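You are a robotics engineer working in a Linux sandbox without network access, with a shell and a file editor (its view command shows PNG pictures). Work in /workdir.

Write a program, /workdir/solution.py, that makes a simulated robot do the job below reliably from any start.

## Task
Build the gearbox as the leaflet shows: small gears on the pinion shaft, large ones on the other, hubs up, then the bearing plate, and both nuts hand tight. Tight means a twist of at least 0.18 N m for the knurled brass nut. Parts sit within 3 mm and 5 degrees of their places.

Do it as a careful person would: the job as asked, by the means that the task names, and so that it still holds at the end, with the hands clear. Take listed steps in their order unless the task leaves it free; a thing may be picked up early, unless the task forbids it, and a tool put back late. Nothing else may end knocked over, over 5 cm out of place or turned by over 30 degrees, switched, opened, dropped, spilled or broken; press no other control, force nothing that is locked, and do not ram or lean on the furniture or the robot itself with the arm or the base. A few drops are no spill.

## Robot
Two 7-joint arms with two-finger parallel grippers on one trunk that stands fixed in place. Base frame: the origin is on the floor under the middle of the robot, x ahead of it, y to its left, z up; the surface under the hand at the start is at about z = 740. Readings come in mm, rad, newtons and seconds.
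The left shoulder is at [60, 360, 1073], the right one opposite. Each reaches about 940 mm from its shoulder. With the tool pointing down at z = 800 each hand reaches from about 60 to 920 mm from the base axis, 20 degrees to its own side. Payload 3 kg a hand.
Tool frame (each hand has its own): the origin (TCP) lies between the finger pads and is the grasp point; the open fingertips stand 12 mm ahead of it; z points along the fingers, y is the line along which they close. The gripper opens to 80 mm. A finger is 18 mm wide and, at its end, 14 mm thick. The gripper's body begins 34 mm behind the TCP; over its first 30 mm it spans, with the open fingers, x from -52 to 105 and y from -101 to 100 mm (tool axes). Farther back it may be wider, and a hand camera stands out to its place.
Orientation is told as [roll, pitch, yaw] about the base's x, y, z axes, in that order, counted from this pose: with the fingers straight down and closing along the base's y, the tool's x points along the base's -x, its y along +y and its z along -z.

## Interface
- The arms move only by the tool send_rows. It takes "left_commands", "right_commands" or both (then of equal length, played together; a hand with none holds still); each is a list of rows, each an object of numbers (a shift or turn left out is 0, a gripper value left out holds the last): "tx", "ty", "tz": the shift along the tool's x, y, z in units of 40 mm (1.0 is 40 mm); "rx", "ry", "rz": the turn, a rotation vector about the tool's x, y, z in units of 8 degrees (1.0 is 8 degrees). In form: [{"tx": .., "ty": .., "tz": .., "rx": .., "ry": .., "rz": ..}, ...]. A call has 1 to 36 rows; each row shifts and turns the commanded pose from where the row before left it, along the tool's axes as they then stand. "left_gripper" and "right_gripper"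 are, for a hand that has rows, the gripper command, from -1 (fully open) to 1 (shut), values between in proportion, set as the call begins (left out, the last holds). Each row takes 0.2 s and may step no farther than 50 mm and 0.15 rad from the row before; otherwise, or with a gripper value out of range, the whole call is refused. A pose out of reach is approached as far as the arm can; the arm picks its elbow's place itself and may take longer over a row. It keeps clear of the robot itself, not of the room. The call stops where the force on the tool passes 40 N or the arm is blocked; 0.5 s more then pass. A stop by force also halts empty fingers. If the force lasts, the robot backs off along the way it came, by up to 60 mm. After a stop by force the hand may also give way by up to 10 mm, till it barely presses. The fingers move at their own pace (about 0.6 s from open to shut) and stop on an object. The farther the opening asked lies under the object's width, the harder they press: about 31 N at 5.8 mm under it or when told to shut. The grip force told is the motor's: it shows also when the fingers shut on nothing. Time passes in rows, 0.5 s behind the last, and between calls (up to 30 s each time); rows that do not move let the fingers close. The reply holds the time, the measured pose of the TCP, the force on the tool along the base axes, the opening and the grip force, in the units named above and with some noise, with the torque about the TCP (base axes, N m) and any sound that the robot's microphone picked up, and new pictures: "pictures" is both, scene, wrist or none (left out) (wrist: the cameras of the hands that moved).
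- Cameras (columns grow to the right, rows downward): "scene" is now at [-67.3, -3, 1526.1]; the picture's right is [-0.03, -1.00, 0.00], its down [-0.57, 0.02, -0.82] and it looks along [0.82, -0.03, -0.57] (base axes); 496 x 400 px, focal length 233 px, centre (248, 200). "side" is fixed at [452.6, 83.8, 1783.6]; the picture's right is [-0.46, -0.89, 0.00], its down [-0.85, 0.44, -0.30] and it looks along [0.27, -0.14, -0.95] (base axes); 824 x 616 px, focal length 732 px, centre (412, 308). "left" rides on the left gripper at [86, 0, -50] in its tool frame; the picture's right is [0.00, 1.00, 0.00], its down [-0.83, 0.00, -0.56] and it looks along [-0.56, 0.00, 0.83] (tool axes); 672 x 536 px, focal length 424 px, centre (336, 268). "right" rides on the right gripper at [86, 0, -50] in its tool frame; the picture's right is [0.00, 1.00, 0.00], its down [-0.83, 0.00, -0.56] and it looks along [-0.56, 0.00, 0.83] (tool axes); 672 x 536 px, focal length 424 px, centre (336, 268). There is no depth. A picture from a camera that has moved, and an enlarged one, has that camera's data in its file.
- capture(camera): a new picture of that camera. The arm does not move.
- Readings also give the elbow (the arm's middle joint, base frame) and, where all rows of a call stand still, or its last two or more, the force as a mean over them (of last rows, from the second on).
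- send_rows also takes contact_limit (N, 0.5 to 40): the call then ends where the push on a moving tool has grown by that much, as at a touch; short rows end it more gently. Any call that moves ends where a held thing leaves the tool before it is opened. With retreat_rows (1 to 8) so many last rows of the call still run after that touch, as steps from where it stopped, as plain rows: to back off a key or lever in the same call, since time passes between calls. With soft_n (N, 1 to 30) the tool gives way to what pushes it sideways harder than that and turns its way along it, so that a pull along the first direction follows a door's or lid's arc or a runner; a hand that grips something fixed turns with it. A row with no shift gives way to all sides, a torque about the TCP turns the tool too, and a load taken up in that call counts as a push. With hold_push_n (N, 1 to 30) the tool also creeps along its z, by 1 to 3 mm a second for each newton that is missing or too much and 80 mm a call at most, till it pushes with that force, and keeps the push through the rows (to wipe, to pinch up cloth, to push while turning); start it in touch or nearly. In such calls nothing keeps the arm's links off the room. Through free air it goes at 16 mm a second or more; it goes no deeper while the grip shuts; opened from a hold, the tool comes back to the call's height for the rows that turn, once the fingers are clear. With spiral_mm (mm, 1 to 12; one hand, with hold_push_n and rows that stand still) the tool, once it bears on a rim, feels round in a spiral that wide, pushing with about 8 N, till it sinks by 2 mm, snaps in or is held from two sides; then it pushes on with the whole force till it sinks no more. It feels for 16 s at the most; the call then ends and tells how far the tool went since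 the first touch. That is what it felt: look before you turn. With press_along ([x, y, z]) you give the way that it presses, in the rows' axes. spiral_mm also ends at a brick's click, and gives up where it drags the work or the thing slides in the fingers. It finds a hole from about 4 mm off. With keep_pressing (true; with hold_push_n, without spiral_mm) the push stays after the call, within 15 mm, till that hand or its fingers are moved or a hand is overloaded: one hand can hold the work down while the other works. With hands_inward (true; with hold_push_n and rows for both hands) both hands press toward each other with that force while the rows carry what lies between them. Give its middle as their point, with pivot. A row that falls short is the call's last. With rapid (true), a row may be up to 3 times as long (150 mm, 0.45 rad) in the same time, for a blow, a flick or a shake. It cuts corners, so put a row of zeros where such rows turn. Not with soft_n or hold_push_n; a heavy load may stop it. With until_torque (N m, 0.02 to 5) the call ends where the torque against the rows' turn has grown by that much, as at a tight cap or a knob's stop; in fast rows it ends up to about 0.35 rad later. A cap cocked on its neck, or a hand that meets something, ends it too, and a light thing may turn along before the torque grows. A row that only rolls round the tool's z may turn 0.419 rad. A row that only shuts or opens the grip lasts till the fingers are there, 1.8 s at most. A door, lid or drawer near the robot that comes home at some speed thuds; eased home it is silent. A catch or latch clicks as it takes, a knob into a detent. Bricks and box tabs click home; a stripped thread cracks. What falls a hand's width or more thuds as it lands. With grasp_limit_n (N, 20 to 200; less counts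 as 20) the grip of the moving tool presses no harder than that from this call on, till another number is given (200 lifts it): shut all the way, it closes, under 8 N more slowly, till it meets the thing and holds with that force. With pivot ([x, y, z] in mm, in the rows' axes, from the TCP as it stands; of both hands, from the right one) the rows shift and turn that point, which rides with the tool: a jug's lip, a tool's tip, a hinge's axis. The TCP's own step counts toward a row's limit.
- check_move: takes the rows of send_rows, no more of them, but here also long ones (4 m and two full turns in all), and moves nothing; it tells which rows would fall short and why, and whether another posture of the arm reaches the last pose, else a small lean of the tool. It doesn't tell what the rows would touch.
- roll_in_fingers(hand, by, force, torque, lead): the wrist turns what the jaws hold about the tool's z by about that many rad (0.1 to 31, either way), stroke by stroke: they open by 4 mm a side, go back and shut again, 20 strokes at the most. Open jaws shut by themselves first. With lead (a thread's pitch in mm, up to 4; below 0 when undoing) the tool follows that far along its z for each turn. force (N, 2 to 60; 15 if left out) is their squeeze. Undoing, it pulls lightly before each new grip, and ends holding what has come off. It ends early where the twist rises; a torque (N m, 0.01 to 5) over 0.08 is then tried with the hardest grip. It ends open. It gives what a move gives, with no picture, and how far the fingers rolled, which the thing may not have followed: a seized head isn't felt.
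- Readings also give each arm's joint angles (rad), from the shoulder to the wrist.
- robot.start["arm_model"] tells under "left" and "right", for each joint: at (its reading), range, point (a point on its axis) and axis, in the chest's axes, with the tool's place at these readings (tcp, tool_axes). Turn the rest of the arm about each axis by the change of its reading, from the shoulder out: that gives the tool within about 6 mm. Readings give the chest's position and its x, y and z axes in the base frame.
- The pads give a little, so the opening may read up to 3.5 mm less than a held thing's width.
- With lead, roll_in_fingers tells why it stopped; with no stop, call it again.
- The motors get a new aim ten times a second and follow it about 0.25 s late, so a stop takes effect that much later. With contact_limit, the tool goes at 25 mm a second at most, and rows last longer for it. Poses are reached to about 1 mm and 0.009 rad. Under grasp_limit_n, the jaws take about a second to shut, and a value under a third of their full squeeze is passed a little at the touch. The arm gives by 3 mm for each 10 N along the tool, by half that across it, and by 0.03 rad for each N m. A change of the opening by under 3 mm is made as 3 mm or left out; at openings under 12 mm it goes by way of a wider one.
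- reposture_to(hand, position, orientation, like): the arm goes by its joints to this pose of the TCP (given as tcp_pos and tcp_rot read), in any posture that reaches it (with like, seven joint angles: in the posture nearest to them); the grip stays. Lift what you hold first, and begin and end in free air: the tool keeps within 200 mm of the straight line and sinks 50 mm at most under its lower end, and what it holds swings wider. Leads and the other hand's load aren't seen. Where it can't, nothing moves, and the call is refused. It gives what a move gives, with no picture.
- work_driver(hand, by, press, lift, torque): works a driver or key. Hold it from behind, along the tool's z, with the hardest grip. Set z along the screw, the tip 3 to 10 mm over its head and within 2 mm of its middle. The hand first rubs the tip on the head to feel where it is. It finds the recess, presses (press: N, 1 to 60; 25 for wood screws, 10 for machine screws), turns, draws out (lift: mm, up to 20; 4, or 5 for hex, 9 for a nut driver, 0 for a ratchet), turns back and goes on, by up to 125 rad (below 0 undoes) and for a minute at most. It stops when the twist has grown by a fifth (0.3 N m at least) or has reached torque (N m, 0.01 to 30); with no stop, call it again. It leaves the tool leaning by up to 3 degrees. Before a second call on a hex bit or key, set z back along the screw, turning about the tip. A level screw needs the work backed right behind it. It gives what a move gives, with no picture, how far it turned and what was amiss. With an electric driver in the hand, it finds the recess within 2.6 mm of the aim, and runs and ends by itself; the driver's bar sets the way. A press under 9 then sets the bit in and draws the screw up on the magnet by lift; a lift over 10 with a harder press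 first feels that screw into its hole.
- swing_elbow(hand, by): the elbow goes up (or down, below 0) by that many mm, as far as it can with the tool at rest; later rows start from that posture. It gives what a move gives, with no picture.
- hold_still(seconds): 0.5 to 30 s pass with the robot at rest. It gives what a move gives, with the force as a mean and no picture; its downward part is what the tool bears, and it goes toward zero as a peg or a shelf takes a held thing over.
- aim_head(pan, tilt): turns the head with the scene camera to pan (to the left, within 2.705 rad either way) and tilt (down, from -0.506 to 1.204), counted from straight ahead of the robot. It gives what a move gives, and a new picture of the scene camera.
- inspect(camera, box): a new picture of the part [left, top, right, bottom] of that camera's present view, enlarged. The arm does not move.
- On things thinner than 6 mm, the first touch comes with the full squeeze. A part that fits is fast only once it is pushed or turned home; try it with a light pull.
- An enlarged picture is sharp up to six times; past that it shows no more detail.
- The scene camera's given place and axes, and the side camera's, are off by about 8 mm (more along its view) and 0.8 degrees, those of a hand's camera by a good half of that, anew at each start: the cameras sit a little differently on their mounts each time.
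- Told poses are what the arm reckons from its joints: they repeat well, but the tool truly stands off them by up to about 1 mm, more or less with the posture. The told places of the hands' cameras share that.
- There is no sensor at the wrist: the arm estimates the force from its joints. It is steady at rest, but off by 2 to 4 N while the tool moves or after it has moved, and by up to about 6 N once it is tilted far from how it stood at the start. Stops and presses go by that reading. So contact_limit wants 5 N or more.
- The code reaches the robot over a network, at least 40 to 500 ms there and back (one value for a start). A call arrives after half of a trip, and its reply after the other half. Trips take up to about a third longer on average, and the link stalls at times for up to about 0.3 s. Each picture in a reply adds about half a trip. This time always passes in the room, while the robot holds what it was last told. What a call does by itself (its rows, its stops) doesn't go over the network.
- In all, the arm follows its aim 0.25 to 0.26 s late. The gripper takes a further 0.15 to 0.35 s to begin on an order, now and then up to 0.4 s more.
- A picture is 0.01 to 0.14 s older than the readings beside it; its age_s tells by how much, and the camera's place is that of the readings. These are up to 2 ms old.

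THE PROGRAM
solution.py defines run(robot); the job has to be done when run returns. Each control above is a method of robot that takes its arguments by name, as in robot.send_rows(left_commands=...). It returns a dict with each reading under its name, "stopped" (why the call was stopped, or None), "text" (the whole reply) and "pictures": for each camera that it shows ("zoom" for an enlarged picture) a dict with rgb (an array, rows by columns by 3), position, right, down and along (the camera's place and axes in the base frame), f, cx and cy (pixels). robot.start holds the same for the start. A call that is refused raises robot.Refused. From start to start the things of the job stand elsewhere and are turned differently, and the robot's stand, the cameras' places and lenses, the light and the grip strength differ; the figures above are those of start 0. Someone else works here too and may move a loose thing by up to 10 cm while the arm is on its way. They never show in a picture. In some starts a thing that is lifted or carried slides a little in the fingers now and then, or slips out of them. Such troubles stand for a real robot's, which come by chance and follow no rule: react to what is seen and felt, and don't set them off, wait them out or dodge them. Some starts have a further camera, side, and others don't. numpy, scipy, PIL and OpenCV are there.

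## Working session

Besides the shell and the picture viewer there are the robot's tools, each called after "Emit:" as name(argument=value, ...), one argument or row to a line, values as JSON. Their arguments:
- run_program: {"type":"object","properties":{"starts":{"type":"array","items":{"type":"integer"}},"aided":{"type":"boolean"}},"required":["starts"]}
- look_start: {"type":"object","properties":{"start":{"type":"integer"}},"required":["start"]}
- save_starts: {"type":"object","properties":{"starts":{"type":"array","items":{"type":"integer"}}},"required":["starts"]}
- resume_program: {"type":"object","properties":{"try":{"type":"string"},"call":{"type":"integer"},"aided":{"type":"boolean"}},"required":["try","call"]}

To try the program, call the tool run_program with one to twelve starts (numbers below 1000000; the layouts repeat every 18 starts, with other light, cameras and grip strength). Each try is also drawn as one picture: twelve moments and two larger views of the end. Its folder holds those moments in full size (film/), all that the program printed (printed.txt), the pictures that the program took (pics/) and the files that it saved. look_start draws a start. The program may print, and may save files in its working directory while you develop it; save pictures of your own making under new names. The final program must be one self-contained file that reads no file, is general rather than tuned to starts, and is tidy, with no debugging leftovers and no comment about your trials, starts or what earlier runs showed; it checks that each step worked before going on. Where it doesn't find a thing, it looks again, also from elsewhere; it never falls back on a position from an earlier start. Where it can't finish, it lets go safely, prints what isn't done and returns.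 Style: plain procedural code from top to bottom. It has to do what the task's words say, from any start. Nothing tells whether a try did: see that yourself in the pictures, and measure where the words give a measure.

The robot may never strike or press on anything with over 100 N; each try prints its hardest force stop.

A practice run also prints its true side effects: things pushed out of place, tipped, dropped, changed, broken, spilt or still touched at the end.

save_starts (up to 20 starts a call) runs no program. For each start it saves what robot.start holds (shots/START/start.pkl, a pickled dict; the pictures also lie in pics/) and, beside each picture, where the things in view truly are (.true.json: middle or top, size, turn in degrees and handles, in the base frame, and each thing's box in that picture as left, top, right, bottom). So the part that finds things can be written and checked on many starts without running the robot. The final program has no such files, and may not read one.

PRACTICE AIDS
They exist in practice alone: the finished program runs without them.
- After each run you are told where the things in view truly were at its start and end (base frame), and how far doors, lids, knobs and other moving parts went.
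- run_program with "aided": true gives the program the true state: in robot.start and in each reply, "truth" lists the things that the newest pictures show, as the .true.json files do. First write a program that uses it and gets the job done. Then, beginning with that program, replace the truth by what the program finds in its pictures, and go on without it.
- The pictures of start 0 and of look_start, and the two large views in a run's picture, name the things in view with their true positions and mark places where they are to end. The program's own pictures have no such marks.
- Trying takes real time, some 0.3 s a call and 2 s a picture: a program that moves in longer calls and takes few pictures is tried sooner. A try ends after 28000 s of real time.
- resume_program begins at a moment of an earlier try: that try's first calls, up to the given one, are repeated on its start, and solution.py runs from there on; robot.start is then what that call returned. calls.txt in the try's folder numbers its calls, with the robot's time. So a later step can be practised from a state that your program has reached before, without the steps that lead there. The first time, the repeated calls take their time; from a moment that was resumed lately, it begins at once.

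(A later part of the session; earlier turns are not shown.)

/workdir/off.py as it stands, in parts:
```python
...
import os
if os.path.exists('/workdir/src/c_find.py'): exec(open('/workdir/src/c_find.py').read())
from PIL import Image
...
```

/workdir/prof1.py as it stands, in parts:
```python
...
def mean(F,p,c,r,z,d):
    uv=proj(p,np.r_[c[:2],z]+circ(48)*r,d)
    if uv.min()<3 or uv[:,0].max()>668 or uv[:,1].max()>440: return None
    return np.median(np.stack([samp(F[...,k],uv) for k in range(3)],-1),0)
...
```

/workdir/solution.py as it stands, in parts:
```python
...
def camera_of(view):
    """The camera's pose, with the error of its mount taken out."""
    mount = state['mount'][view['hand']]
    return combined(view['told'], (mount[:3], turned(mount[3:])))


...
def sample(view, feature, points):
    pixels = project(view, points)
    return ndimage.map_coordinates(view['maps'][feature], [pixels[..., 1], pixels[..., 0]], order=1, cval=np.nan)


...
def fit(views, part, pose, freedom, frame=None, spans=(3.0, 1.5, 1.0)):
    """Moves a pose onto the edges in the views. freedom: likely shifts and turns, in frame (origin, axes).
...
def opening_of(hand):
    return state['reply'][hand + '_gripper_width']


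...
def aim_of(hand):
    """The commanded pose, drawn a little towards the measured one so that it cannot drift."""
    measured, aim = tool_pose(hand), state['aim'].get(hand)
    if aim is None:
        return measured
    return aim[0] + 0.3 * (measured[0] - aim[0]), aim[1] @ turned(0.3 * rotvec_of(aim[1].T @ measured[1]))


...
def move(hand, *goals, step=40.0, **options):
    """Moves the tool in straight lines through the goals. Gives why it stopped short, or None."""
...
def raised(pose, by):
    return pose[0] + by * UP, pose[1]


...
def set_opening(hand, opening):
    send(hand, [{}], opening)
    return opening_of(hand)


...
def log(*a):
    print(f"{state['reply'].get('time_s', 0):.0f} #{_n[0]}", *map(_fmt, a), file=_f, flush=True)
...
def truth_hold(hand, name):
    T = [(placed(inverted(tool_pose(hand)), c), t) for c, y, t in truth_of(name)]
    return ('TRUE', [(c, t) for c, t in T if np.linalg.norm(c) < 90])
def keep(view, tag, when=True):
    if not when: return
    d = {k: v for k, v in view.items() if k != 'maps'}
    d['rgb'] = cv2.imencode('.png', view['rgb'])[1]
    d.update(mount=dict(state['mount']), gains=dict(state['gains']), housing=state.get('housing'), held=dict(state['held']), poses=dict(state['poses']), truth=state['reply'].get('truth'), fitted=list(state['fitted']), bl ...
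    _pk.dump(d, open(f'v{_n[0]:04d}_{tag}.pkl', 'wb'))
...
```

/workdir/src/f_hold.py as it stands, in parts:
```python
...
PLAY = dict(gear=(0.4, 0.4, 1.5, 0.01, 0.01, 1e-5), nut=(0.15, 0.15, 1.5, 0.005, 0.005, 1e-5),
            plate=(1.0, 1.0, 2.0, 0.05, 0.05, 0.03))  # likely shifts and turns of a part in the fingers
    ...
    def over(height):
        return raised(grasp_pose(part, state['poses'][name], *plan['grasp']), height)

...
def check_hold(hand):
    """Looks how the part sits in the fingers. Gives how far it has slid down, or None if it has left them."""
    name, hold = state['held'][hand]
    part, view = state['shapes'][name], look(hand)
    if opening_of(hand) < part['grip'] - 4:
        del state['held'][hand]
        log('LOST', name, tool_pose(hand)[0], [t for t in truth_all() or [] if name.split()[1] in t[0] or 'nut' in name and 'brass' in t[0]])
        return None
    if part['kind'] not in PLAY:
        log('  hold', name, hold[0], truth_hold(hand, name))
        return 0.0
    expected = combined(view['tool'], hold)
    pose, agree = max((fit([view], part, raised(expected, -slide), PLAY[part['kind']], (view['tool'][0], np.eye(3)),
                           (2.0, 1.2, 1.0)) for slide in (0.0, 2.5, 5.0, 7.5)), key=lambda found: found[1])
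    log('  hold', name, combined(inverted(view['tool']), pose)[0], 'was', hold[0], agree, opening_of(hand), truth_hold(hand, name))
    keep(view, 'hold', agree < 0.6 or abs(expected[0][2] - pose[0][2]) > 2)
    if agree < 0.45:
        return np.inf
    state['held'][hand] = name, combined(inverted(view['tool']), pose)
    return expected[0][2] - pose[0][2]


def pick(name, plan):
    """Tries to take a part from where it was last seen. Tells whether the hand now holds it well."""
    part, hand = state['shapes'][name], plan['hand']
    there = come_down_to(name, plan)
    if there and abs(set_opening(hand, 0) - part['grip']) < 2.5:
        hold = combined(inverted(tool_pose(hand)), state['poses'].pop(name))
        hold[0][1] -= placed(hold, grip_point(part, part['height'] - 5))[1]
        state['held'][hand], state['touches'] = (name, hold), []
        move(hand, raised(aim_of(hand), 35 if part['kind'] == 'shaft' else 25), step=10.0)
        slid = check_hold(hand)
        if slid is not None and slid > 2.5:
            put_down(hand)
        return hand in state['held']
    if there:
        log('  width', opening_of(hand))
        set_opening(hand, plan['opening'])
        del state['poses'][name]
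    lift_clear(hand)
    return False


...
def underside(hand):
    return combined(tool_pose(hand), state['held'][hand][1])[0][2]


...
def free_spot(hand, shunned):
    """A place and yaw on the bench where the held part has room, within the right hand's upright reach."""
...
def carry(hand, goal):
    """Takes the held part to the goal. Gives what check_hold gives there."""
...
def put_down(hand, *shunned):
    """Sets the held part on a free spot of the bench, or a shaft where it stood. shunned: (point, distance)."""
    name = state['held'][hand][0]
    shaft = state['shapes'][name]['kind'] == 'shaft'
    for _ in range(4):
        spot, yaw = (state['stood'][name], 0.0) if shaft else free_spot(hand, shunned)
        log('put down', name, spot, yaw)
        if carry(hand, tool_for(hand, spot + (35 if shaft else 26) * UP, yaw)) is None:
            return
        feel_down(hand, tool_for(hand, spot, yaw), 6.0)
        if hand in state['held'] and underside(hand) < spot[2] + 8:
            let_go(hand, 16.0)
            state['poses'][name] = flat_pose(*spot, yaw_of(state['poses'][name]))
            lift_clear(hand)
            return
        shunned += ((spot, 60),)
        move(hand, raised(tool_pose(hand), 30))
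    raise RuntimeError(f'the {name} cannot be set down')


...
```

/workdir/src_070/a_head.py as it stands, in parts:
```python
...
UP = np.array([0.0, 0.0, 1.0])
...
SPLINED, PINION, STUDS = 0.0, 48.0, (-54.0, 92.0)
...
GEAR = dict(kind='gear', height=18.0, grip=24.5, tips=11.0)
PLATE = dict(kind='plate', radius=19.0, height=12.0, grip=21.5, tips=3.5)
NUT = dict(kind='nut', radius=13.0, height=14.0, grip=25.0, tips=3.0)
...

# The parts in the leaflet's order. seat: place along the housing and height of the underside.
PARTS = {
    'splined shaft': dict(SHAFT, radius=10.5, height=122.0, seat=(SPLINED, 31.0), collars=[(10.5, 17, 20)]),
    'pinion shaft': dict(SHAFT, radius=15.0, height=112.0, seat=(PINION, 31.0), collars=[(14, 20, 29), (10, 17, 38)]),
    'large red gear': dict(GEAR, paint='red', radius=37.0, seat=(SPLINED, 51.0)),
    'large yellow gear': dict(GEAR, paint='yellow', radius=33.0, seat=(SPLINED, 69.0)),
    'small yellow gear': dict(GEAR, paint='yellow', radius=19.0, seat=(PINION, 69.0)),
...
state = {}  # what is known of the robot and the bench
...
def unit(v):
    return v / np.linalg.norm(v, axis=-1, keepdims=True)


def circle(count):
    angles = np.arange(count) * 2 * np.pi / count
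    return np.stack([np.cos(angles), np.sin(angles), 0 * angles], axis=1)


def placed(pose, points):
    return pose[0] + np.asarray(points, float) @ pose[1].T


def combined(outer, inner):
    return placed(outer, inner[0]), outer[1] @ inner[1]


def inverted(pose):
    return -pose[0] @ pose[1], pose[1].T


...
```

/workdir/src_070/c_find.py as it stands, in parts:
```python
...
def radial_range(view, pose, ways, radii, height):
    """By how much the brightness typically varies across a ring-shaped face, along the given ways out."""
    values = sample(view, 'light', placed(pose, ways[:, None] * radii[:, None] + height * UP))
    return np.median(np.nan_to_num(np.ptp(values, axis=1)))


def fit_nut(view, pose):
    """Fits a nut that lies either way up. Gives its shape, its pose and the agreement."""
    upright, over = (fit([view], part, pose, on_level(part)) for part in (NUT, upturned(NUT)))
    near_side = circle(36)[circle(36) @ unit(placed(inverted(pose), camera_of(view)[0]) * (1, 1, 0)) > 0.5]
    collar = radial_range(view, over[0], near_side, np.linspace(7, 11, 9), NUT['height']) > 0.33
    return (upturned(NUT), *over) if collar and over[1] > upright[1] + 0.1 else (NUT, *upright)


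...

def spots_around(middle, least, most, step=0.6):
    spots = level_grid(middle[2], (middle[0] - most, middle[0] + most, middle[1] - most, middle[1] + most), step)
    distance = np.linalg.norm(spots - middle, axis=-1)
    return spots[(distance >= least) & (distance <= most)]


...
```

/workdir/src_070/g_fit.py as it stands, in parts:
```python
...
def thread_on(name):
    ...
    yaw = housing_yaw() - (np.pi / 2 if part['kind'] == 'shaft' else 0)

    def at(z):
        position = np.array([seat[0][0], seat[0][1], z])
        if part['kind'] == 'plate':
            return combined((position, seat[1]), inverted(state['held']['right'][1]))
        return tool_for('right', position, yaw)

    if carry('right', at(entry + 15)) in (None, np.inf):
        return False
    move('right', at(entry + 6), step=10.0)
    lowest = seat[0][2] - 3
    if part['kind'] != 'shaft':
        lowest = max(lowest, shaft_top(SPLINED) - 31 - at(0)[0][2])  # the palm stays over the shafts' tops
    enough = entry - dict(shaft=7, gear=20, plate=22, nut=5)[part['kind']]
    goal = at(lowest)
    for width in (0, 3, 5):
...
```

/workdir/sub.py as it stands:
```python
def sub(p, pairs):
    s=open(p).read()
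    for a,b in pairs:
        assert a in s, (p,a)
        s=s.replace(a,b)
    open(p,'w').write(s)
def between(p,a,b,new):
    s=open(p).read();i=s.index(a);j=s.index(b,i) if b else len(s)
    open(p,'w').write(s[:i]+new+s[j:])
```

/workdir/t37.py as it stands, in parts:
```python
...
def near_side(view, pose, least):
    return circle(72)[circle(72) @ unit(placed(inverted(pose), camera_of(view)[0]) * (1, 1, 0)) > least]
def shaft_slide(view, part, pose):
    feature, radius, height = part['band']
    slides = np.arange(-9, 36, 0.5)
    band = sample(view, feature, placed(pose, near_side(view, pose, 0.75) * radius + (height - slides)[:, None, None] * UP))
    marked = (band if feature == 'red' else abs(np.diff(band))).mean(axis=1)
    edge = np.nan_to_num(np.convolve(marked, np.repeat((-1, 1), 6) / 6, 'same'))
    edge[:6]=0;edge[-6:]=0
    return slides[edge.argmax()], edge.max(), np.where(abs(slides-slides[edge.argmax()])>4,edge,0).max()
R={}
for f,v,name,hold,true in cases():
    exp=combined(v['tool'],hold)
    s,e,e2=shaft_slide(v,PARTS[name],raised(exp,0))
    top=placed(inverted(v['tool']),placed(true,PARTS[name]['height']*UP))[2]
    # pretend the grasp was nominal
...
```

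```bash
cd /workdir && python - <<'E'
from sub import *
sub('src/a_head.py',[
("PLATE = dict(kind='plate', radius=19.0, height=12.0, grip=21.5, tips=3.5)","PLATE = dict(kind='plate', radius=19.0, height=12.0, grip=21.5, tips=1.5)"),
("# The parts in the leaflet's order. seat: place along the housing and height of the underside.\n",
 "# The parts in the leaflet's order. seat: place along the housing and height of the underside.\n# collars: (radius, bottom, top). band: (feature, radius, bottom) of a shaft's splines or painted band.\n"),
("seat=(SPLINED, 31.0), collars=[(10.5, 17, 20)]),","seat=(SPLINED, 31.0),\n                          collars=[(10.5, 17, 20)], band=('light', 7.5, 102.5)),"),
("seat=(PINION, 31.0), collars=[(14, 20, 29), (10, 17, 38)]),","seat=(PINION, 31.0),\n                         collars=[(14, 20, 29), (10, 17, 38)], band=('red', 10.0, 30.0)),")])
sub('src/c_find.py',[
('''def fit_nut(view, pose):''','''def near_side(view, pose, count, least):
    """Those of count ways out from a part's axis that face the camera, with a cosine over least."""
    return circle(count)[circle(count) @ unit(placed(inverted(pose), camera_of(view)[0]) * (1, 1, 0)) > least]


def fit_nut(view, pose):'''),
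('''    near_side = circle(36)[circle(36) @ unit(placed(inverted(pose), camera_of(view)[0]) * (1, 1, 0)) > 0.5]
    collar = radial_range(view, over[0], near_side, np.linspace(7, 11, 9), NUT['height']) > 0.33
''','''    collar = radial_range(view, over[0], near_side(view, pose, 36, 0.5), np.linspace(7, 11, 9), NUT['height']) > 0.33
'''),
('''def spots_around(''','''def shaft_slide(view, part, pose):
    """How far down from the pose a shaft has plainly slid, going by the lower edge of its band."""
    (feature, radius, bottom), slides = part['band'], np.arange(-9, 36, 0.5)
    arcs = near_side(view, pose, 72, 0.75) * radius + (bottom - slides)[:, None, None] * UP
    values = sample(view, feature, placed(pose, arcs))
    marked = (values if feature == 'red' else abs(np.diff(values))).mean(axis=1)
    edge = np.nan_to_num(np.convolve(marked, np.repeat((-1, 1), 6) / 6, 'valid'))
    slide = slides[edge.argmax() + 6]
    log('  slide', slide, edge.max())
    return slide if edge.max() > 0.15 and abs(slide) > 3 else 0.0


def spots_around(''')])
between('src/f_hold.py',"    if part['kind'] not in PLAY:\n","def pick(","""    pose = expected = combined(view['tool'], hold)
    if part['kind'] == 'shaft':
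        pose = raised(expected, -shaft_slide(view, part, expected))
        log('  hold', name, combined(inverted(view['tool']), pose)[0], truth_hold(hand, name))
    elif part['kind'] in PLAY:
        fits = [fit([view], part, raised(expected, -slide), PLAY[part['kind']], (view['tool'][0], np.eye(3)),
                    (2.0, 1.2, 1.0)) for slide in (0.0, 2.5, 5.0, 7.5)]
        pose, agree = max(fits, key=lambda found: found[1])
        log('  hold', name, combined(inverted(view['tool']), pose)[0], 'was', hold[0], agree, opening_of(hand), truth_hold(hand, name))
        keep(view, 'hold', agree < 0.6 or abs(expected[0][2] - pose[0][2]) > 2)
        if agree < 0.45:
            return np.inf
    state['held'][hand] = name, combined(inverted(view['tool']), pose)
    return expected[0][2] - pose[0][2]


""")
sub('src/f_hold.py',[
('''    there = come_down_to(name, plan)
''','''    there = come_down_to(name, plan)
    if there and part['kind'] == 'gear':  # a hub is short, so the fingertips go right down onto the disc
        set_opening(hand, part['grip'] + 6)
        move(hand, raised(aim_of(hand), -2.8))
'''),
('''    """Sets the held part on a free spot of the bench, or a shaft where it stood. shunned: (point, distance)."""
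    name = state['held'][hand][0]
    shaft = state['shapes'][name]['kind'] == 'shaft'
    for _ in range(4):
        spot, yaw = (state['stood'][name], 0.0) if shaft else free_spot(hand, shunned)
''','''    """Sets the held part on a free spot, or a shaft where it stood if it can. shunned: (point, distance)."""
    name = state['held'][hand][0]
    shaft = state['shapes'][name]['kind'] == 'shaft'
    for attempt in range(4):
        spot, yaw = (state['stood'][name], 0.0) if shaft and attempt == 0 else free_spot(hand, shunned)
'''),
("spot + (35 if shaft else 26) * UP","spot + (45 if shaft else 26) * UP")])
sub('src/g_fit.py',[("    if carry('right', at(entry + 15)) in (None, np.inf):","    if carry('right', at(entry + (30 if part['kind'] == 'shaft' else 15))) in (None, np.inf):")])
E
cat > x14.py <<'E'

# test: shafts are taken too high (as after a slide) without the program knowing; then gears as usual
_rng = np.random.default_rng()
_cd = come_down_to
_seen = {}
def come_down_to(name, plan):
    ok = _cd(name, plan)
    _seen[name] = _seen.get(name, 0) + 1
    return ok
_ch = check_hold
_calls = {}
def check_hold(hand):
    name, hold = state['held'][hand]
    _calls[name] = _calls.get(name, 0) + 1
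    if 'shaft' in name and _calls[name] == _WHEN[name]:
        up = _UP[name]
        state['held'][hand] = name, (hold[0] + up * hold[1][:, 2], hold[1]); log('FAKE', name, up)
    return _ch(hand)
_UP = {n: _rng.uniform(5, 21) for n in ('splined shaft', 'pinion shaft')}
_WHEN = {n: int(_rng.integers(1, 3)) for n in _UP}
_gp = grasp_pose
def grasp_pose(part, pose, axes, opening, aside=0.0):
    p = _gp(part, pose, axes, opening, aside)
    name = [n for n in _UP if part is PARTS[n]]
    return raised(p, _UP[name[0]]) if name and not _calls.get(name[0]) else p
_fit_part = fit_part
def fit_part(name):
    if name == 'large green gear': raise RuntimeError('the test is over')
    return _fit_part(name)
E
sh mk.sh x14.py; python -c "import ast;ast.parse(open('solution.py').read())"
```

```text
(no output)
```

Emit:
run_program(
  starts=[142,145,25,44],
  aided=true,
)

```text
start 142: the program ran to its end; ended at 356 s after 202 calls; force stops 1, the hardest at 40 N; side effects: none; picture: runs/073_start142/film.png
truly, at the start (base frame, mm): pinion shaft middle [884.0, -173.0, 804.0], turned -87.0 degrees; splined shaft middle [888.0, -242.0, 809.0], turned -87.0 degrees; large red marked gear middle [595.0, -260.0, 749.0], turned -74.0 degrees; large yellow marked gear middle [719.0, 183.0, 749.0], turned -77.0 degrees; small yellow marked gear middle [639.0, -381.0, 749.0], turned 122.0 degrees; large green marked gear middle [727.0, -205.0, 749.0], turned -169.0 degrees; small green marked gear middle [634.0, 207.0, 749.0], turned 140.0 degrees; large blue marked gear middle [728.0, -340.0, 749.0], turned -153.0 degrees; small blue marked gear middle [721.0, 337.0, 749.0], turned 130.0 degrees; bearing plate middle [636.0, -53.0, 746.0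], turned -121.0 degrees; knurled brass nut middle [615.0, 83.0, 747.0], turned -5.0 degrees; knurled brass nut middle [780.0, 267.0, 747.0], turned 0.0 degrees; shaft block middle [886.0, -208.0, 752.0], turned -87.0 degrees
truly, at the end (base frame, mm): pinion shaft middle [760.0, -46.0, 827.0], turned -105.0 degrees; splined shaft middle [760.0, -94.0, 832.0], turned -91.0 degrees; large red marked gear middle [760.0, -94.0, 800.0], turned -23.0 degrees; large yellow marked gear middle [760.0, -94.0, 818.0], turned -23.0 degrees; large green marked gear middle [727.0, -205.0, 749.0], turned -169.0 degrees; small green marked gear middle [634.0, 207.0, 749.0], turned 140.0 degrees; large blue marked gear middle [728.0, -340.0, 749.0], turned -153.0 degrees; small blue marked gear middle [721.0, 337.0, 749.0], turned 130.0 degrees; bearing plate middle [636.0, -53.0, 746.0], turned -121.0 degrees; knurled brass nut middle [615.0, 83.0, 747.0], turned -5.0 degrees; knurled brass nut middle [780.0, 267.0, 747.0], turned 0.0 degrees
Stopped, as the test is over. Not fitted: large green gear, small green gear, large blue gear, small blue gear, bearing plate, first nut, second nut

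start 145: the program ran to its end; ended at 289 s after 162 calls; force stops 2, the hardest at 40 N; side effects: none; picture: runs/073_start145/film.png
truly, at the start (base frame, mm): pinion shaft middle [887.0, -235.0, 804.0], turned -87.0 degrees; splined shaft middle [890.0, -305.0, 809.0], turned -87.0 degrees; large red marked gear middle [609.0, -213.0, 749.0], turned -58.0 degrees; large yellow marked gear middle [698.0, 169.0, 749.0], turned -106.0 degrees; small yellow marked gear middle [629.0, -318.0, 749.0], turned 63.0 degrees; large green marked gear middle [780.0, -245.0, 749.0], turned -171.0 degrees; small green marked gear middle [581.0, 186.0, 749.0], turned 140.0 degrees; large blue marked gear middle [786.0, -346.0, 749.0], turned -142.0 degrees; small blue marked gear middle [714.0, 327.0, 749.0], turned 152.0 degrees; bearing plate middle [644.0, -37.0, 746.0], turned -98.0 degrees; knurled brass nut middle [580.0, -33.0, 747.0], turned 10.0 degrees; knurled brass nut middle [773.0, 150.0, 747.0], turned 13.0 degrees
truly, at the end (base frame, mm): pinion shaft middle [760.0, -46.0, 827.0], turned -86.0 degrees; splined shaft middle [760.0, -94.0, 832.0], turned -82.0 degrees; large red marked gear middle [760.0, -94.0, 800.0], turned -19.0 degrees; large yellow marked gear middle [760.0, -94.0, 818.0], turned -56.0 degrees; small yellow marked gear middle [760.0, -46.0, 818.0], turned 121.0 degrees; large green marked gear middle [780.0, -245.0, 749.0], turned -171.0 degrees; small green marked gear middle [581.0, 186.0, 749.0], turned 140.0 degrees; large blue marked gear middle [786.0, -346.0, 749.0], turned -142.0 degrees; small blue marked gear middle [714.0, 327.0, 749.0], turned 152.0 degrees; bearing plate middle [644.0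, -37.0, 746.0], turned -98.0 degrees; knurled brass nut middle [580.0, -33.0, 747.0], turned 10.0 degrees; knurled brass nut middle [773.0, 150.0, 747.0], turned 13.0 degrees
Stopped, as the test is over. Not fitted: large green gear, small green gear, large blue gear, small blue gear, bearing plate, first nut, second nut

start 25: the program ran to its end; ended at 299 s after 175 calls; force stops 2, the hardest at 40 N; side effects: none; picture: runs/073_start25/film.png
truly, at the start (base frame, mm): pinion shaft middle [844.0, -318.0, 804.0], turned -78.0 degrees; splined shaft middle [859.0, -386.0, 809.0], turned -78.0 degrees; large red marked gear middle [621.0, -278.0, 749.0], turned -81.0 degrees; large yellow marked gear middle [700.0, 175.0, 749.0], turned -91.0 degrees; small yellow marked gear middle [611.0, -364.0, 749.0], turned 130.0 degrees; large green marked gear middle [738.0, -245.0, 749.0], turned -118.0 degrees; small green marked gear middle [609.0, 217.0, 749.0], turned 101.0 degrees; large blue marked gear middle [736.0, -395.0, 749.0], turned -142.0 degrees; small blue marked gear middle [724.0, 280.0, 749.0], turned 141.0 degrees; bearing plate middle [615.0, -134.0, 746.0], turned -59.0 degrees; knurled brass nut middle [640.0, 29.0, 747.0], turned 19.0 degrees; knurled brass nut middle [794.0, 275.0, 747.0], turned -27.0 degrees
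truly, at the end (base frame, mm): pinion shaft middle [760.0, -46.0, 827.0], turned -82.0 degrees; splined shaft middle [760.0, -94.0, 832.0], turned -77.0 degrees; large red marked gear middle [760.0, -94.0, 800.0], turned -42.0 degrees; large yellow marked gear middle [760.0, -94.0, 818.0], turned -23.0 degrees; small yellow marked gear middle [760.0, -46.0, 818.0], turned 168.0 degrees; large green marked gear middle [738.0, -245.0, 749.0], turned -118.0 degrees; small green marked gear middle [609.0, 217.0, 749.0], turned 101.0 degrees; large blue marked gear middle [736.0, -395.0, 749.0], turned -142.0 degrees; small blue marked gear middle [724.0, 280.0, 749.0], turned 141.0 degrees; bearing plate middle [615.0, -134.0, 746.0], turned -59.0 degrees; knurled brass nut middle [640.0, 29.0, 747.0], turned 19.0 degrees; knurled brass nut middle [794.0, 275.0, 747.0], turned -27.0 degrees; shaft block middle [851.0, -352.0, 752.0], turned -78.0 degrees
Stopped, as the test is over. Not fitted: large green gear, small green gear, large blue gear, small blue gear, bearing plate, first nut, second nut

start 44: the program ran to its end; ended at 181 s after 87 calls; force stops 0; side effects: none; picture: runs/073_start44/film.png
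truly, at the start (base frame, mm): pinion shaft middle [841.0, -244.0, 804.0], turned -95.0 degrees; splined shaft middle [835.0, -314.0, 809.0], turned -95.0 degrees; large red marked gear middle [622.0, -242.0, 749.0], turned -53.0 degrees; large yellow marked gear middle [706.0, 182.0, 749.0], turned -89.0 degrees; small yellow marked gear middle [623.0, -345.0, 749.0], turned 112.0 degrees; large green marked gear middle [735.0, -238.0, 749.0], turned -161.0 degrees; small green marked gear middle [602.0, 210.0, 749.0], turned 136.0 degrees; large blue marked gear middle [725.0, -377.0, 749.0], turned -157.0 degrees; small blue marked gear middle [716.0, 302.0, 749.0], turned 157.0 degrees; bearing plate middle [573.0, -37.0, 746.0], turned -81.0 degrees; knurled brass nut middle [688.0, 13.0, 747.0], turned 21.0 degrees; knurled brass nut middle [778.0, 220.0, 747.0], turned -13.0 degrees; shaft block middle [838.0, -279.0, 752.0], turned -95.0 degrees
truly, at the end (base frame, mm): pinion shaft middle [841.0, -245.0, 804.0], turned -98.0 degrees; splined shaft middle [760.0, -94.0, 832.0], turned -100.0 degrees; large red marked gear middle [622.0, -242.0, 749.0], turned -53.0 degrees; large yellow marked gear middle [706.0, 182.0, 749.0], turned -89.0 degrees; small yellow marked gear middle [623.0, -345.0, 749.0], turned 112.0 degrees; large green marked gear middle [735.0, -238.0, 749.0], turned -161.0 degrees; small green marked gear middle [602.0, 210.0, 749.0], turned 136.0 degrees; large blue marked gear middle [725.0, -377.0, 749.0], turned -157.0 degrees; small blue marked gear middle [716.0, 302.0, 749.0], turned 157.0 degrees; bearing plate middle [573.0, -37.0, 746.0], turned -81.0 degrees; knurled brass nut middle [688.0, 13.0, 747.0], turned 21.0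 degrees; knurled brass nut middle [778.0, 220.0, 747.0], turned -13.0 degrees
Stopped, as the pinion shaft met something on its way. Not fitted: pinion shaft, large red gear, large yellow gear, small yellow gear, large green gear, small green gear, large blue gear, small blue gear, bearing plate, first nut, second nut
```

```bash
cd /workdir && for i in 142 145 25 44; do echo == $i; grep -h -E "FAKE|slide|hold .*gear|inserted .* shaft|put down|LOST|STOP|width|spiral" runs/073_start$i/log.txt | sed -E 's/^[0-9]+ #[0-9]+ +//; s/\(TRUE.*//; s/\[\S+ \S+ (\S+)\]/\1/g' | cut -c1-60 | tr '\n' ';'; echo; done
```

```text
== 142
FAKE splined shaft 20.7;slide 21.0 0.362;put down splined shaft 748.0 0.000;slide 0.000 0.342;slide 0.000 0.300;slide 0.000 0.279;inserted splined shaft False 771.2 seat 771.0 entry 788.0 (-;FAKE pinion shaft 19.15;slide 18.50 0.552;put down pinion shaft 748.0 0.000;slide 0.500 0.572;slide 0.000 0.610;slide 0.500 0.603;inserted pinion shaft False 770.9 seat 771.0 entry 788.0 (-0;hold large red gear 22.0 was 21.5 1.000 23.8 ;hold large red gear 22.1 was 22.0 1.000 23.8 ;STOP send_rows stopped in row 1 (left hand): the force on th;hold large yellow gear 25.8 was 20.9 0.107 27.6 ;put down large yellow gear 740.0 -0.649;hold large yellow gear 20.9 was 20.9 0.000 27.6 ;hold large yellow gear 20.8 was 21.1 1.000 25.5 ;put down large yellow gear 740.0 -0.651;hold large yellow gear 20.8 was 20.8 1.000 25.5 ;hold large yellow gear 22.3 was 21.5 0.955 23.8 ;hold large yellow gear 22.3 was 22.3 0.939 23.8 ;hold small yellow gear 20.9 was 21.3 1.000 23.8 ;hold small yellow gear 21.2 was 20.9 1.000 23.8 ;
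== 145
slide 0.000 0.328;FAKE splined shaft 14.00;slide 14.00 0.297;inserted splined shaft False 771.1 seat 771.0 entry 788.0 (0;slide -1.000 0.596;FAKE pinion shaft 20.00;slide 19.50 0.584;inserted pinion shaft False 771.8 seat 771.0 entry 788.0 (-1;STOP send_rows stopped in row 1 (right hand): the force on t;STOP send_rows stopped in row 1 (right hand): the force on t;hold large red gear 21.1 was 21.7 1.000 23.8 ;hold large red gear 20.9 was 21.1 1.000 23.8 ;hold large yellow gear 21.5 was 21.2 1.000 25.2 ;put down large yellow gear 740.0 -0.471;hold large yellow gear 21.4 was 21.5 1.000 25.2 ;hold large yellow gear 21.0 was 21.3 0.971 25.2 ;hold large yellow gear 21.0 was 21.0 0.971 25.2 ;hold small yellow gear 20.9 was 21.3 1.000 23.4 ;STOP send_rows stopped in row 11 (right hand): the held thin;LOST small yellow gear 932.9 ((large yellow m (760.0 -94.0 8;hold small yellow gear 21.5 was 21.3 1.000 24.8 ;hold small yellow gear 21.2 was 21.5 1.000 24.8 ;
== 25
FAKE splined shaft 13.61;slide 14.00 0.320;put down splined shaft 748.0 0.000;slide -0.500 0.328;slide 0.000 0.280;slide 0.000 0.274;inserted splined shaft False 771.1 seat 771.0 entry 788.0 (2;slide 0.000 0.513;FAKE pinion shaft 18.63;slide 17.50 0.542;inserted pinion shaft True 772.1 seat 771.0 entry 788.0 (1.4;hold large red gear 21.5 was 21.4 1.000 25.5 ;hold large red gear 21.3 was 21.5 1.000 25.5 ;hold large yellow gear 21.5 was 21.5 1.000 23.9 ;put down large yellow gear 740.0 -0.466;hold large yellow gear 21.3 was 21.5 0.985 23.9 ;STOP send_rows stopped in row 1 (right hand): the force on t;hold large yellow gear 27.7 was 21.3 0.103 25.2 ;put down large yellow gear 740.0 0.503;hold large yellow gear 28.4 was 21.3 0.114 25.2 ;STOP send_rows stopped in row 1 (right hand): the force on t;hold large yellow gear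 21.2 was 21.1 1.000 23.9 ;hold large yellow gear 21.2 was 21.2 0.985 23.9 ;hold small yellow gear 21.1 was 21.4 1.000 25.5 ;hold small yellow gear 20.8 was 21.1 1.000 25.5 ;
== 44
FAKE splined shaft 5.27;slide 5.50 0.275;put down splined shaft 748.0 0.000;slide 0.000 0.259;slide 0.500 0.241;slide 0.500 0.287;inserted splined shaft False 770.9 seat 771.0 entry 788.0 (-;slide 0.000 0.454;FAKE pinion shaft 17.61;slide 16.50 0.458;put down pinion shaft 748.0 0.000;slide 0.500 0.449;
```

```bash
cd /workdir && for i in 142 25 145; do echo == $i; grep -B1 -A1 "STOP.*force" runs/073_start$i/log.txt | cut -c1-200 | sed 's/send_rows stopped in //; s/the force on the tool passed its limit at 40 N (the readings are from after the stop); the commanded pose is now the m//'; done; echo; tail -5 runs/073_start44/log.txt | cut -c1-150; for n in $(grep "STOP.*force" runs/073_start25/log.txt | sed 's/.*#//; s/ .*//'); do awk -v n=$n '$1>=n-3 && $1<=n+1 {print $1,$3,$4,$5,$6,$7,$8}' runs/073_start25/joints.txt; done; awk '$1>=79 && $1<=86 {print $1,$3,$4,$5,$6,$7,$8,$35,$36,$37,$38,$39,$40,$41,$42,$43,$44}' runs/073_start44/joints.txt
```

```text
== 142
223 #129   sight large yellow gear gear [718.5 182.2 740.0] 1.000
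228 #133    STOP row 1 (left hand): ea ((718.7 181.5 760.9) (
231 #135   hold large yellow gear [0.635 -0.032 25.8] was [0.574 0.013 20.9] 0.107 27.6 (TRUE (([-0.036 0.817 36.7] 0)))
== 25
220 #125   sight large yellow gear gear [620.2 130.4 740.0] 1.000
225 #129    STOP row 1 (right hand): e ((480.9 398.4 1000.6) 
227 #131   hold large yellow gear [-0.455 -0.103 27.7] was [-0.438 0.000 21.3] 0.103 25.2 (TRUE (([0.027 0.088 37.5] 0)))
--
240 #140   sight large yellow gear gear [620.1 130.3 740.0] 1.000
245 #144    STOP row 1 (right hand): e ((481.0 398.5 1000.5) 
247 #146   hold large yellow gear [0.545 0.023 21.2] was [0.375 0.000 21.1] 1.000 23.9 (TRUE (([0.230 0.456 12.20] 0)))
== 145
143 #77   sight large red gear gear [609.1 -213.2 740.0] 1.000
147 #80    STOP row 1 (right hand): e ((480.7 399.9 1000.3) (
149 #81    STOP row 1 (right hand): e ((480.7 399.9 1000.3) (
151 #83   hold large red gear [0.037 -0.345 21.1] was [-0.212 -0.026 21.7] 1.000 23.8 (TRUE (([-0.366 0.165 12.70] 0)))

165 #79   hold pinion shaft [-0.620 0.179 112.0] (TRUE (([-0.697 -0.121 57.1] 1)))
165 #80 FAILED the pinion shaft met something on its way ((pinion shaft (841.0 -244.0 969.0) 1) (splined shaft (760.0 -94.0 832.0) 0) (large red mark 
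165 #80 put down pinion shaft [841.5 -244.1 748.0] 0.000
170 #82   slide 0.500 0.449
170 #82   hold pinion shaft [-0.620 0.179 112.0] (TRUE (([-0.411 -0.601 56.8] 0)))
126 [619.9 129.8 762.7] [-0.002 -0.002 0.503]
127 [619.9 129.8 762.8] [-0.002 -0.002 0.503]
128 [619.8 129.7 761.2] [-0.002 -0.002 0.503]
129 [619.8 130.1 761.3] [0.000 -0.002 0.503]
130 [620.1 129.9 786.9] [0.000 -0.004 0.503]
141 [620.2 130.0 763.2] [0.000 -0.002 0.503]
142 [620.1 130.0 763.0] [0.000 -0.002 0.503]
143 [620.5 130.3 761.0] [0.000 -0.004 0.503]
144 [620.4 130.6 761.1] [0.000 0.000 0.503]
145 [620.4 129.7 786.1] [0.000 -0.002 0.503]
79 [840.3 -243.9 1026.1] [0.000 0.000 0.030] None         
81 [840.8 -244.4 904.7] [0.000 0.002 0.005] None         
82 [840.7 -244.4 904.8] [0.000 0.002 0.005] None         
83 [840.0 -244.7 861.3] [0.000 0.000 0.005] None         
84 [840.0 -244.7 861.5] [0.000 0.000 0.005] None         
85 [840.1 -244.8 921.5] [0.000 0.002 0.005] None         
86 [839.9 -244.6 922.0] [0.000 0.002 0.005] None         
```

```bash
cd /workdir && tail -14 runs/073_start44/log.txt | head -10 | cut -c1-150; awk '$1>=70 && $1<=80 {print $1,$3,$4,$5,$6,$7,$8,$9,$10,$11,$12,$13,$14,$15,$35,$36,$37,$38,$39,$40,$41,$42,$43,$44}' runs/073_start44/joints.txt
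```

```text
133 #62   slide 0.500 0.287
133 #62   hold splined shaft [-0.539 0.000 105.1] (TRUE (([-0.012 -0.200 43.9] 0)))
137 #64 inserted splined shaft False 770.9 seat 771.0 entry 788.0 (-2.70 -1.50 4.90) (TRUE (([0.188 -0.100 44.0] 0)))
147 #69   top 0.000
147 #69 come down right pinion shaft [841.5 -244.1 860.6] (0.033 [0.000 -0.000 0.000]) room 30.0 (33.0 0)
161 #77   slide 0.000 0.454
161 #77   hold pinion shaft [-0.655 0.214 113.1] (TRUE (([-0.473 0.106 57.6] 0)))
164 #78 FAKE pinion shaft 17.61
165 #79   slide 16.50 0.458
165 #79   hold pinion shaft [-0.620 0.179 112.0] (TRUE (([-0.697 -0.121 57.1] 1)))
70 [841.2 -244.4 930.6] [0.000 0.004 0.028] [0.138 1.01 0.019 0.862 -0.017 1.27 0.124] None         
71 [841.0 -244.0 930.5] [-0.002 0.002 0.030] [0.138 1.00 0.019 0.867 -0.017 1.27 0.124] None         
72 [841.4 -243.8 900.0] [-0.002 0.003 0.039] [0.138 1.03 0.021 0.892 -0.019 1.22 0.117] None         
73 [841.5 -243.9 900.5] [-0.002 0.002 0.039] [0.138 1.03 0.021 0.892 -0.019 1.22 0.117] None         
74 [841.2 -243.6 861.1] [-0.002 0.002 0.039] [0.138 1.08 0.019 0.906 -0.021 1.16 0.117] None         
75 [841.1 -243.7 861.1] [-0.002 0.002 0.030] [0.138 1.08 0.019 0.906 -0.019 1.16 0.126] None         
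76 [840.6 -244.0 895.7] [-0.002 0.003 0.030] [0.138 1.03 0.019 0.904 -0.017 1.21 0.126] None         
77 [840.7 -244.0 895.6] [-0.002 0.003 0.030] [0.138 1.03 0.019 0.904 -0.017 1.21 0.126] None         
78 [840.1 -243.9 1025.8] [-0.002 0.002 0.030] [0.145 1.13 0.016 0.403 -0.016 1.61 0.120] None         
79 [840.3 -243.9 1026.1] [0.000 0.000 0.030] [0.143 1.13 0.016 0.403 -0.016 1.61 0.122] None         
```

```bash
cd /workdir; ls src; wc -l src/*.py; diff -r src_070 src | head -400
```

```text
a_head.py
b_see.py
c_find.py
d_move.py
e_survey.py
f_hold.py
g_fit.py
z_debug.py
  104 src/a_head.py
  217 src/b_see.py
  318 src/c_find.py
  252 src/d_move.py
  152 src/e_survey.py
  434 src/f_hold.py
  211 src/g_fit.py
   48 src/z_debug.py
 1736 total
diff -r src_070/a_head.py src/a_head.py
30c30
< PLATE = dict(kind='plate', radius=19.0, height=12.0, grip=21.5, tips=3.5)
---
> PLATE = dict(kind='plate', radius=19.0, height=12.0, grip=21.5, tips=1.5)
34a35
> # collars: (radius, bottom, top). band: (feature, radius, bottom) of a shaft's splines or painted band.
36,37c37,40
<     'splined shaft': dict(SHAFT, radius=10.5, height=122.0, seat=(SPLINED, 31.0), collars=[(10.5, 17, 20)]),
<     'pinion shaft': dict(SHAFT, radius=15.0, height=112.0, seat=(PINION, 31.0), collars=[(14, 20, 29), (10, 17, 38)]),
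---
>     'splined shaft': dict(SHAFT, radius=10.5, height=122.0, seat=(SPLINED, 31.0),
>                           collars=[(10.5, 17, 20)], band=('light', 7.5, 102.5)),
>     'pinion shaft': dict(SHAFT, radius=15.0, height=112.0, seat=(PINION, 31.0),
>                          collars=[(14, 20, 29), (10, 17, 38)], band=('red', 10.0, 30.0)),
diff -r src_070/c_find.py src/c_find.py
41a42,46
> def near_side(view, pose, count, least):
>     """Those of count ways out from a part's axis that face the camera, with a cosine over least."""
>     return circle(count)[circle(count) @ unit(placed(inverted(pose), camera_of(view)[0]) * (1, 1, 0)) > least]
> 
> 
45,46c50
<     near_side = circle(36)[circle(36) @ unit(placed(inverted(pose), camera_of(view)[0]) * (1, 1, 0)) > 0.5]
<     collar = radial_range(view, over[0], near_side, np.linspace(7, 11, 9), NUT['height']) > 0.33
---
>     collar = radial_range(view, over[0], near_side(view, pose, 36, 0.5), np.linspace(7, 11, 9), NUT['height']) > 0.33
154a159,170
> 
> 
> def shaft_slide(view, part, pose):
>     """How far down from the pose a shaft has plainly slid, going by the lower edge of its band."""
>     (feature, radius, bottom), slides = part['band'], np.arange(-9, 36, 0.5)
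>     arcs = near_side(view, pose, 72, 0.75) * radius + (bottom - slides)[:, None, None] * UP
>     values = sample(view, feature, placed(pose, arcs))
>     marked = (values if feature == 'red' else abs(np.diff(values))).mean(axis=1)
>     edge = np.nan_to_num(np.convolve(marked, np.repeat((-1, 1), 6) / 6, 'valid'))
>     slide = slides[edge.argmax() + 6]
>     log('  slide', slide, edge.max())
>     return slide if edge.max() > 0.15 and abs(slide) > 3 else 0.0
diff -r src_070/f_hold.py src/f_hold.py
147,156c147,158
<     if part['kind'] not in PLAY:
<         log('  hold', name, hold[0], truth_hold(hand, name))
<         return 0.0
<     expected = combined(view['tool'], hold)
<     pose, agree = max((fit([view], part, raised(expected, -slide), PLAY[part['kind']], (view['tool'][0], np.eye(3)),
<                            (2.0, 1.2, 1.0)) for slide in (0.0, 2.5, 5.0, 7.5)), key=lambda found: found[1])
<     log('  hold', name, combined(inverted(view['tool']), pose)[0], 'was', hold[0], agree, opening_of(hand), truth_hold(hand, name))
<     keep(view, 'hold', agree < 0.6 or abs(expected[0][2] - pose[0][2]) > 2)
<     if agree < 0.45:
<         return np.inf
---
>     pose = expected = combined(view['tool'], hold)
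>     if part['kind'] == 'shaft':
>         pose = raised(expected, -shaft_slide(view, part, expected))
>         log('  hold', name, combined(inverted(view['tool']), pose)[0], truth_hold(hand, name))
>     elif part['kind'] in PLAY:
>         fits = [fit([view], part, raised(expected, -slide), PLAY[part['kind']], (view['tool'][0], np.eye(3)),
>                     (2.0, 1.2, 1.0)) for slide in (0.0, 2.5, 5.0, 7.5)]
>         pose, agree = max(fits, key=lambda found: found[1])
>         log('  hold', name, combined(inverted(view['tool']), pose)[0], 'was', hold[0], agree, opening_of(hand), truth_hold(hand, name))
>         keep(view, 'hold', agree < 0.6 or abs(expected[0][2] - pose[0][2]) > 2)
>         if agree < 0.45:
>             return np.inf
164a167,169
>     if there and part['kind'] == 'gear':  # a hub is short, so the fingertips go right down onto the disc
>         set_opening(hand, part['grip'] + 6)
>         move(hand, raised(aim_of(hand), -2.8))
268c273
<     """Sets the held part on a free spot of the bench, or a shaft where it stood. shunned: (point, distance)."""
---
>     """Sets the held part on a free spot, or a shaft where it stood if it can. shunned: (point, distance)."""
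271,272c276,277
<     for _ in range(4):
<         spot, yaw = (state['stood'][name], 0.0) if shaft else free_spot(hand, shunned)
---
>     for attempt in range(4):
>         spot, yaw = (state['stood'][name], 0.0) if shaft and attempt == 0 else free_spot(hand, shunned)
274c279
<         if carry(hand, tool_for(hand, spot + (35 if shaft else 26) * UP, yaw)) is None:
---
>         if carry(hand, tool_for(hand, spot + (45 if shaft else 26) * UP, yaw)) is None:
diff -r src_070/g_fit.py src/g_fit.py
40c40
<     if carry('right', at(entry + 15)) in (None, np.inf):
---
>     if carry('right', at(entry + (30 if part['kind'] == 'shaft' else 15))) in (None, np.inf):
```

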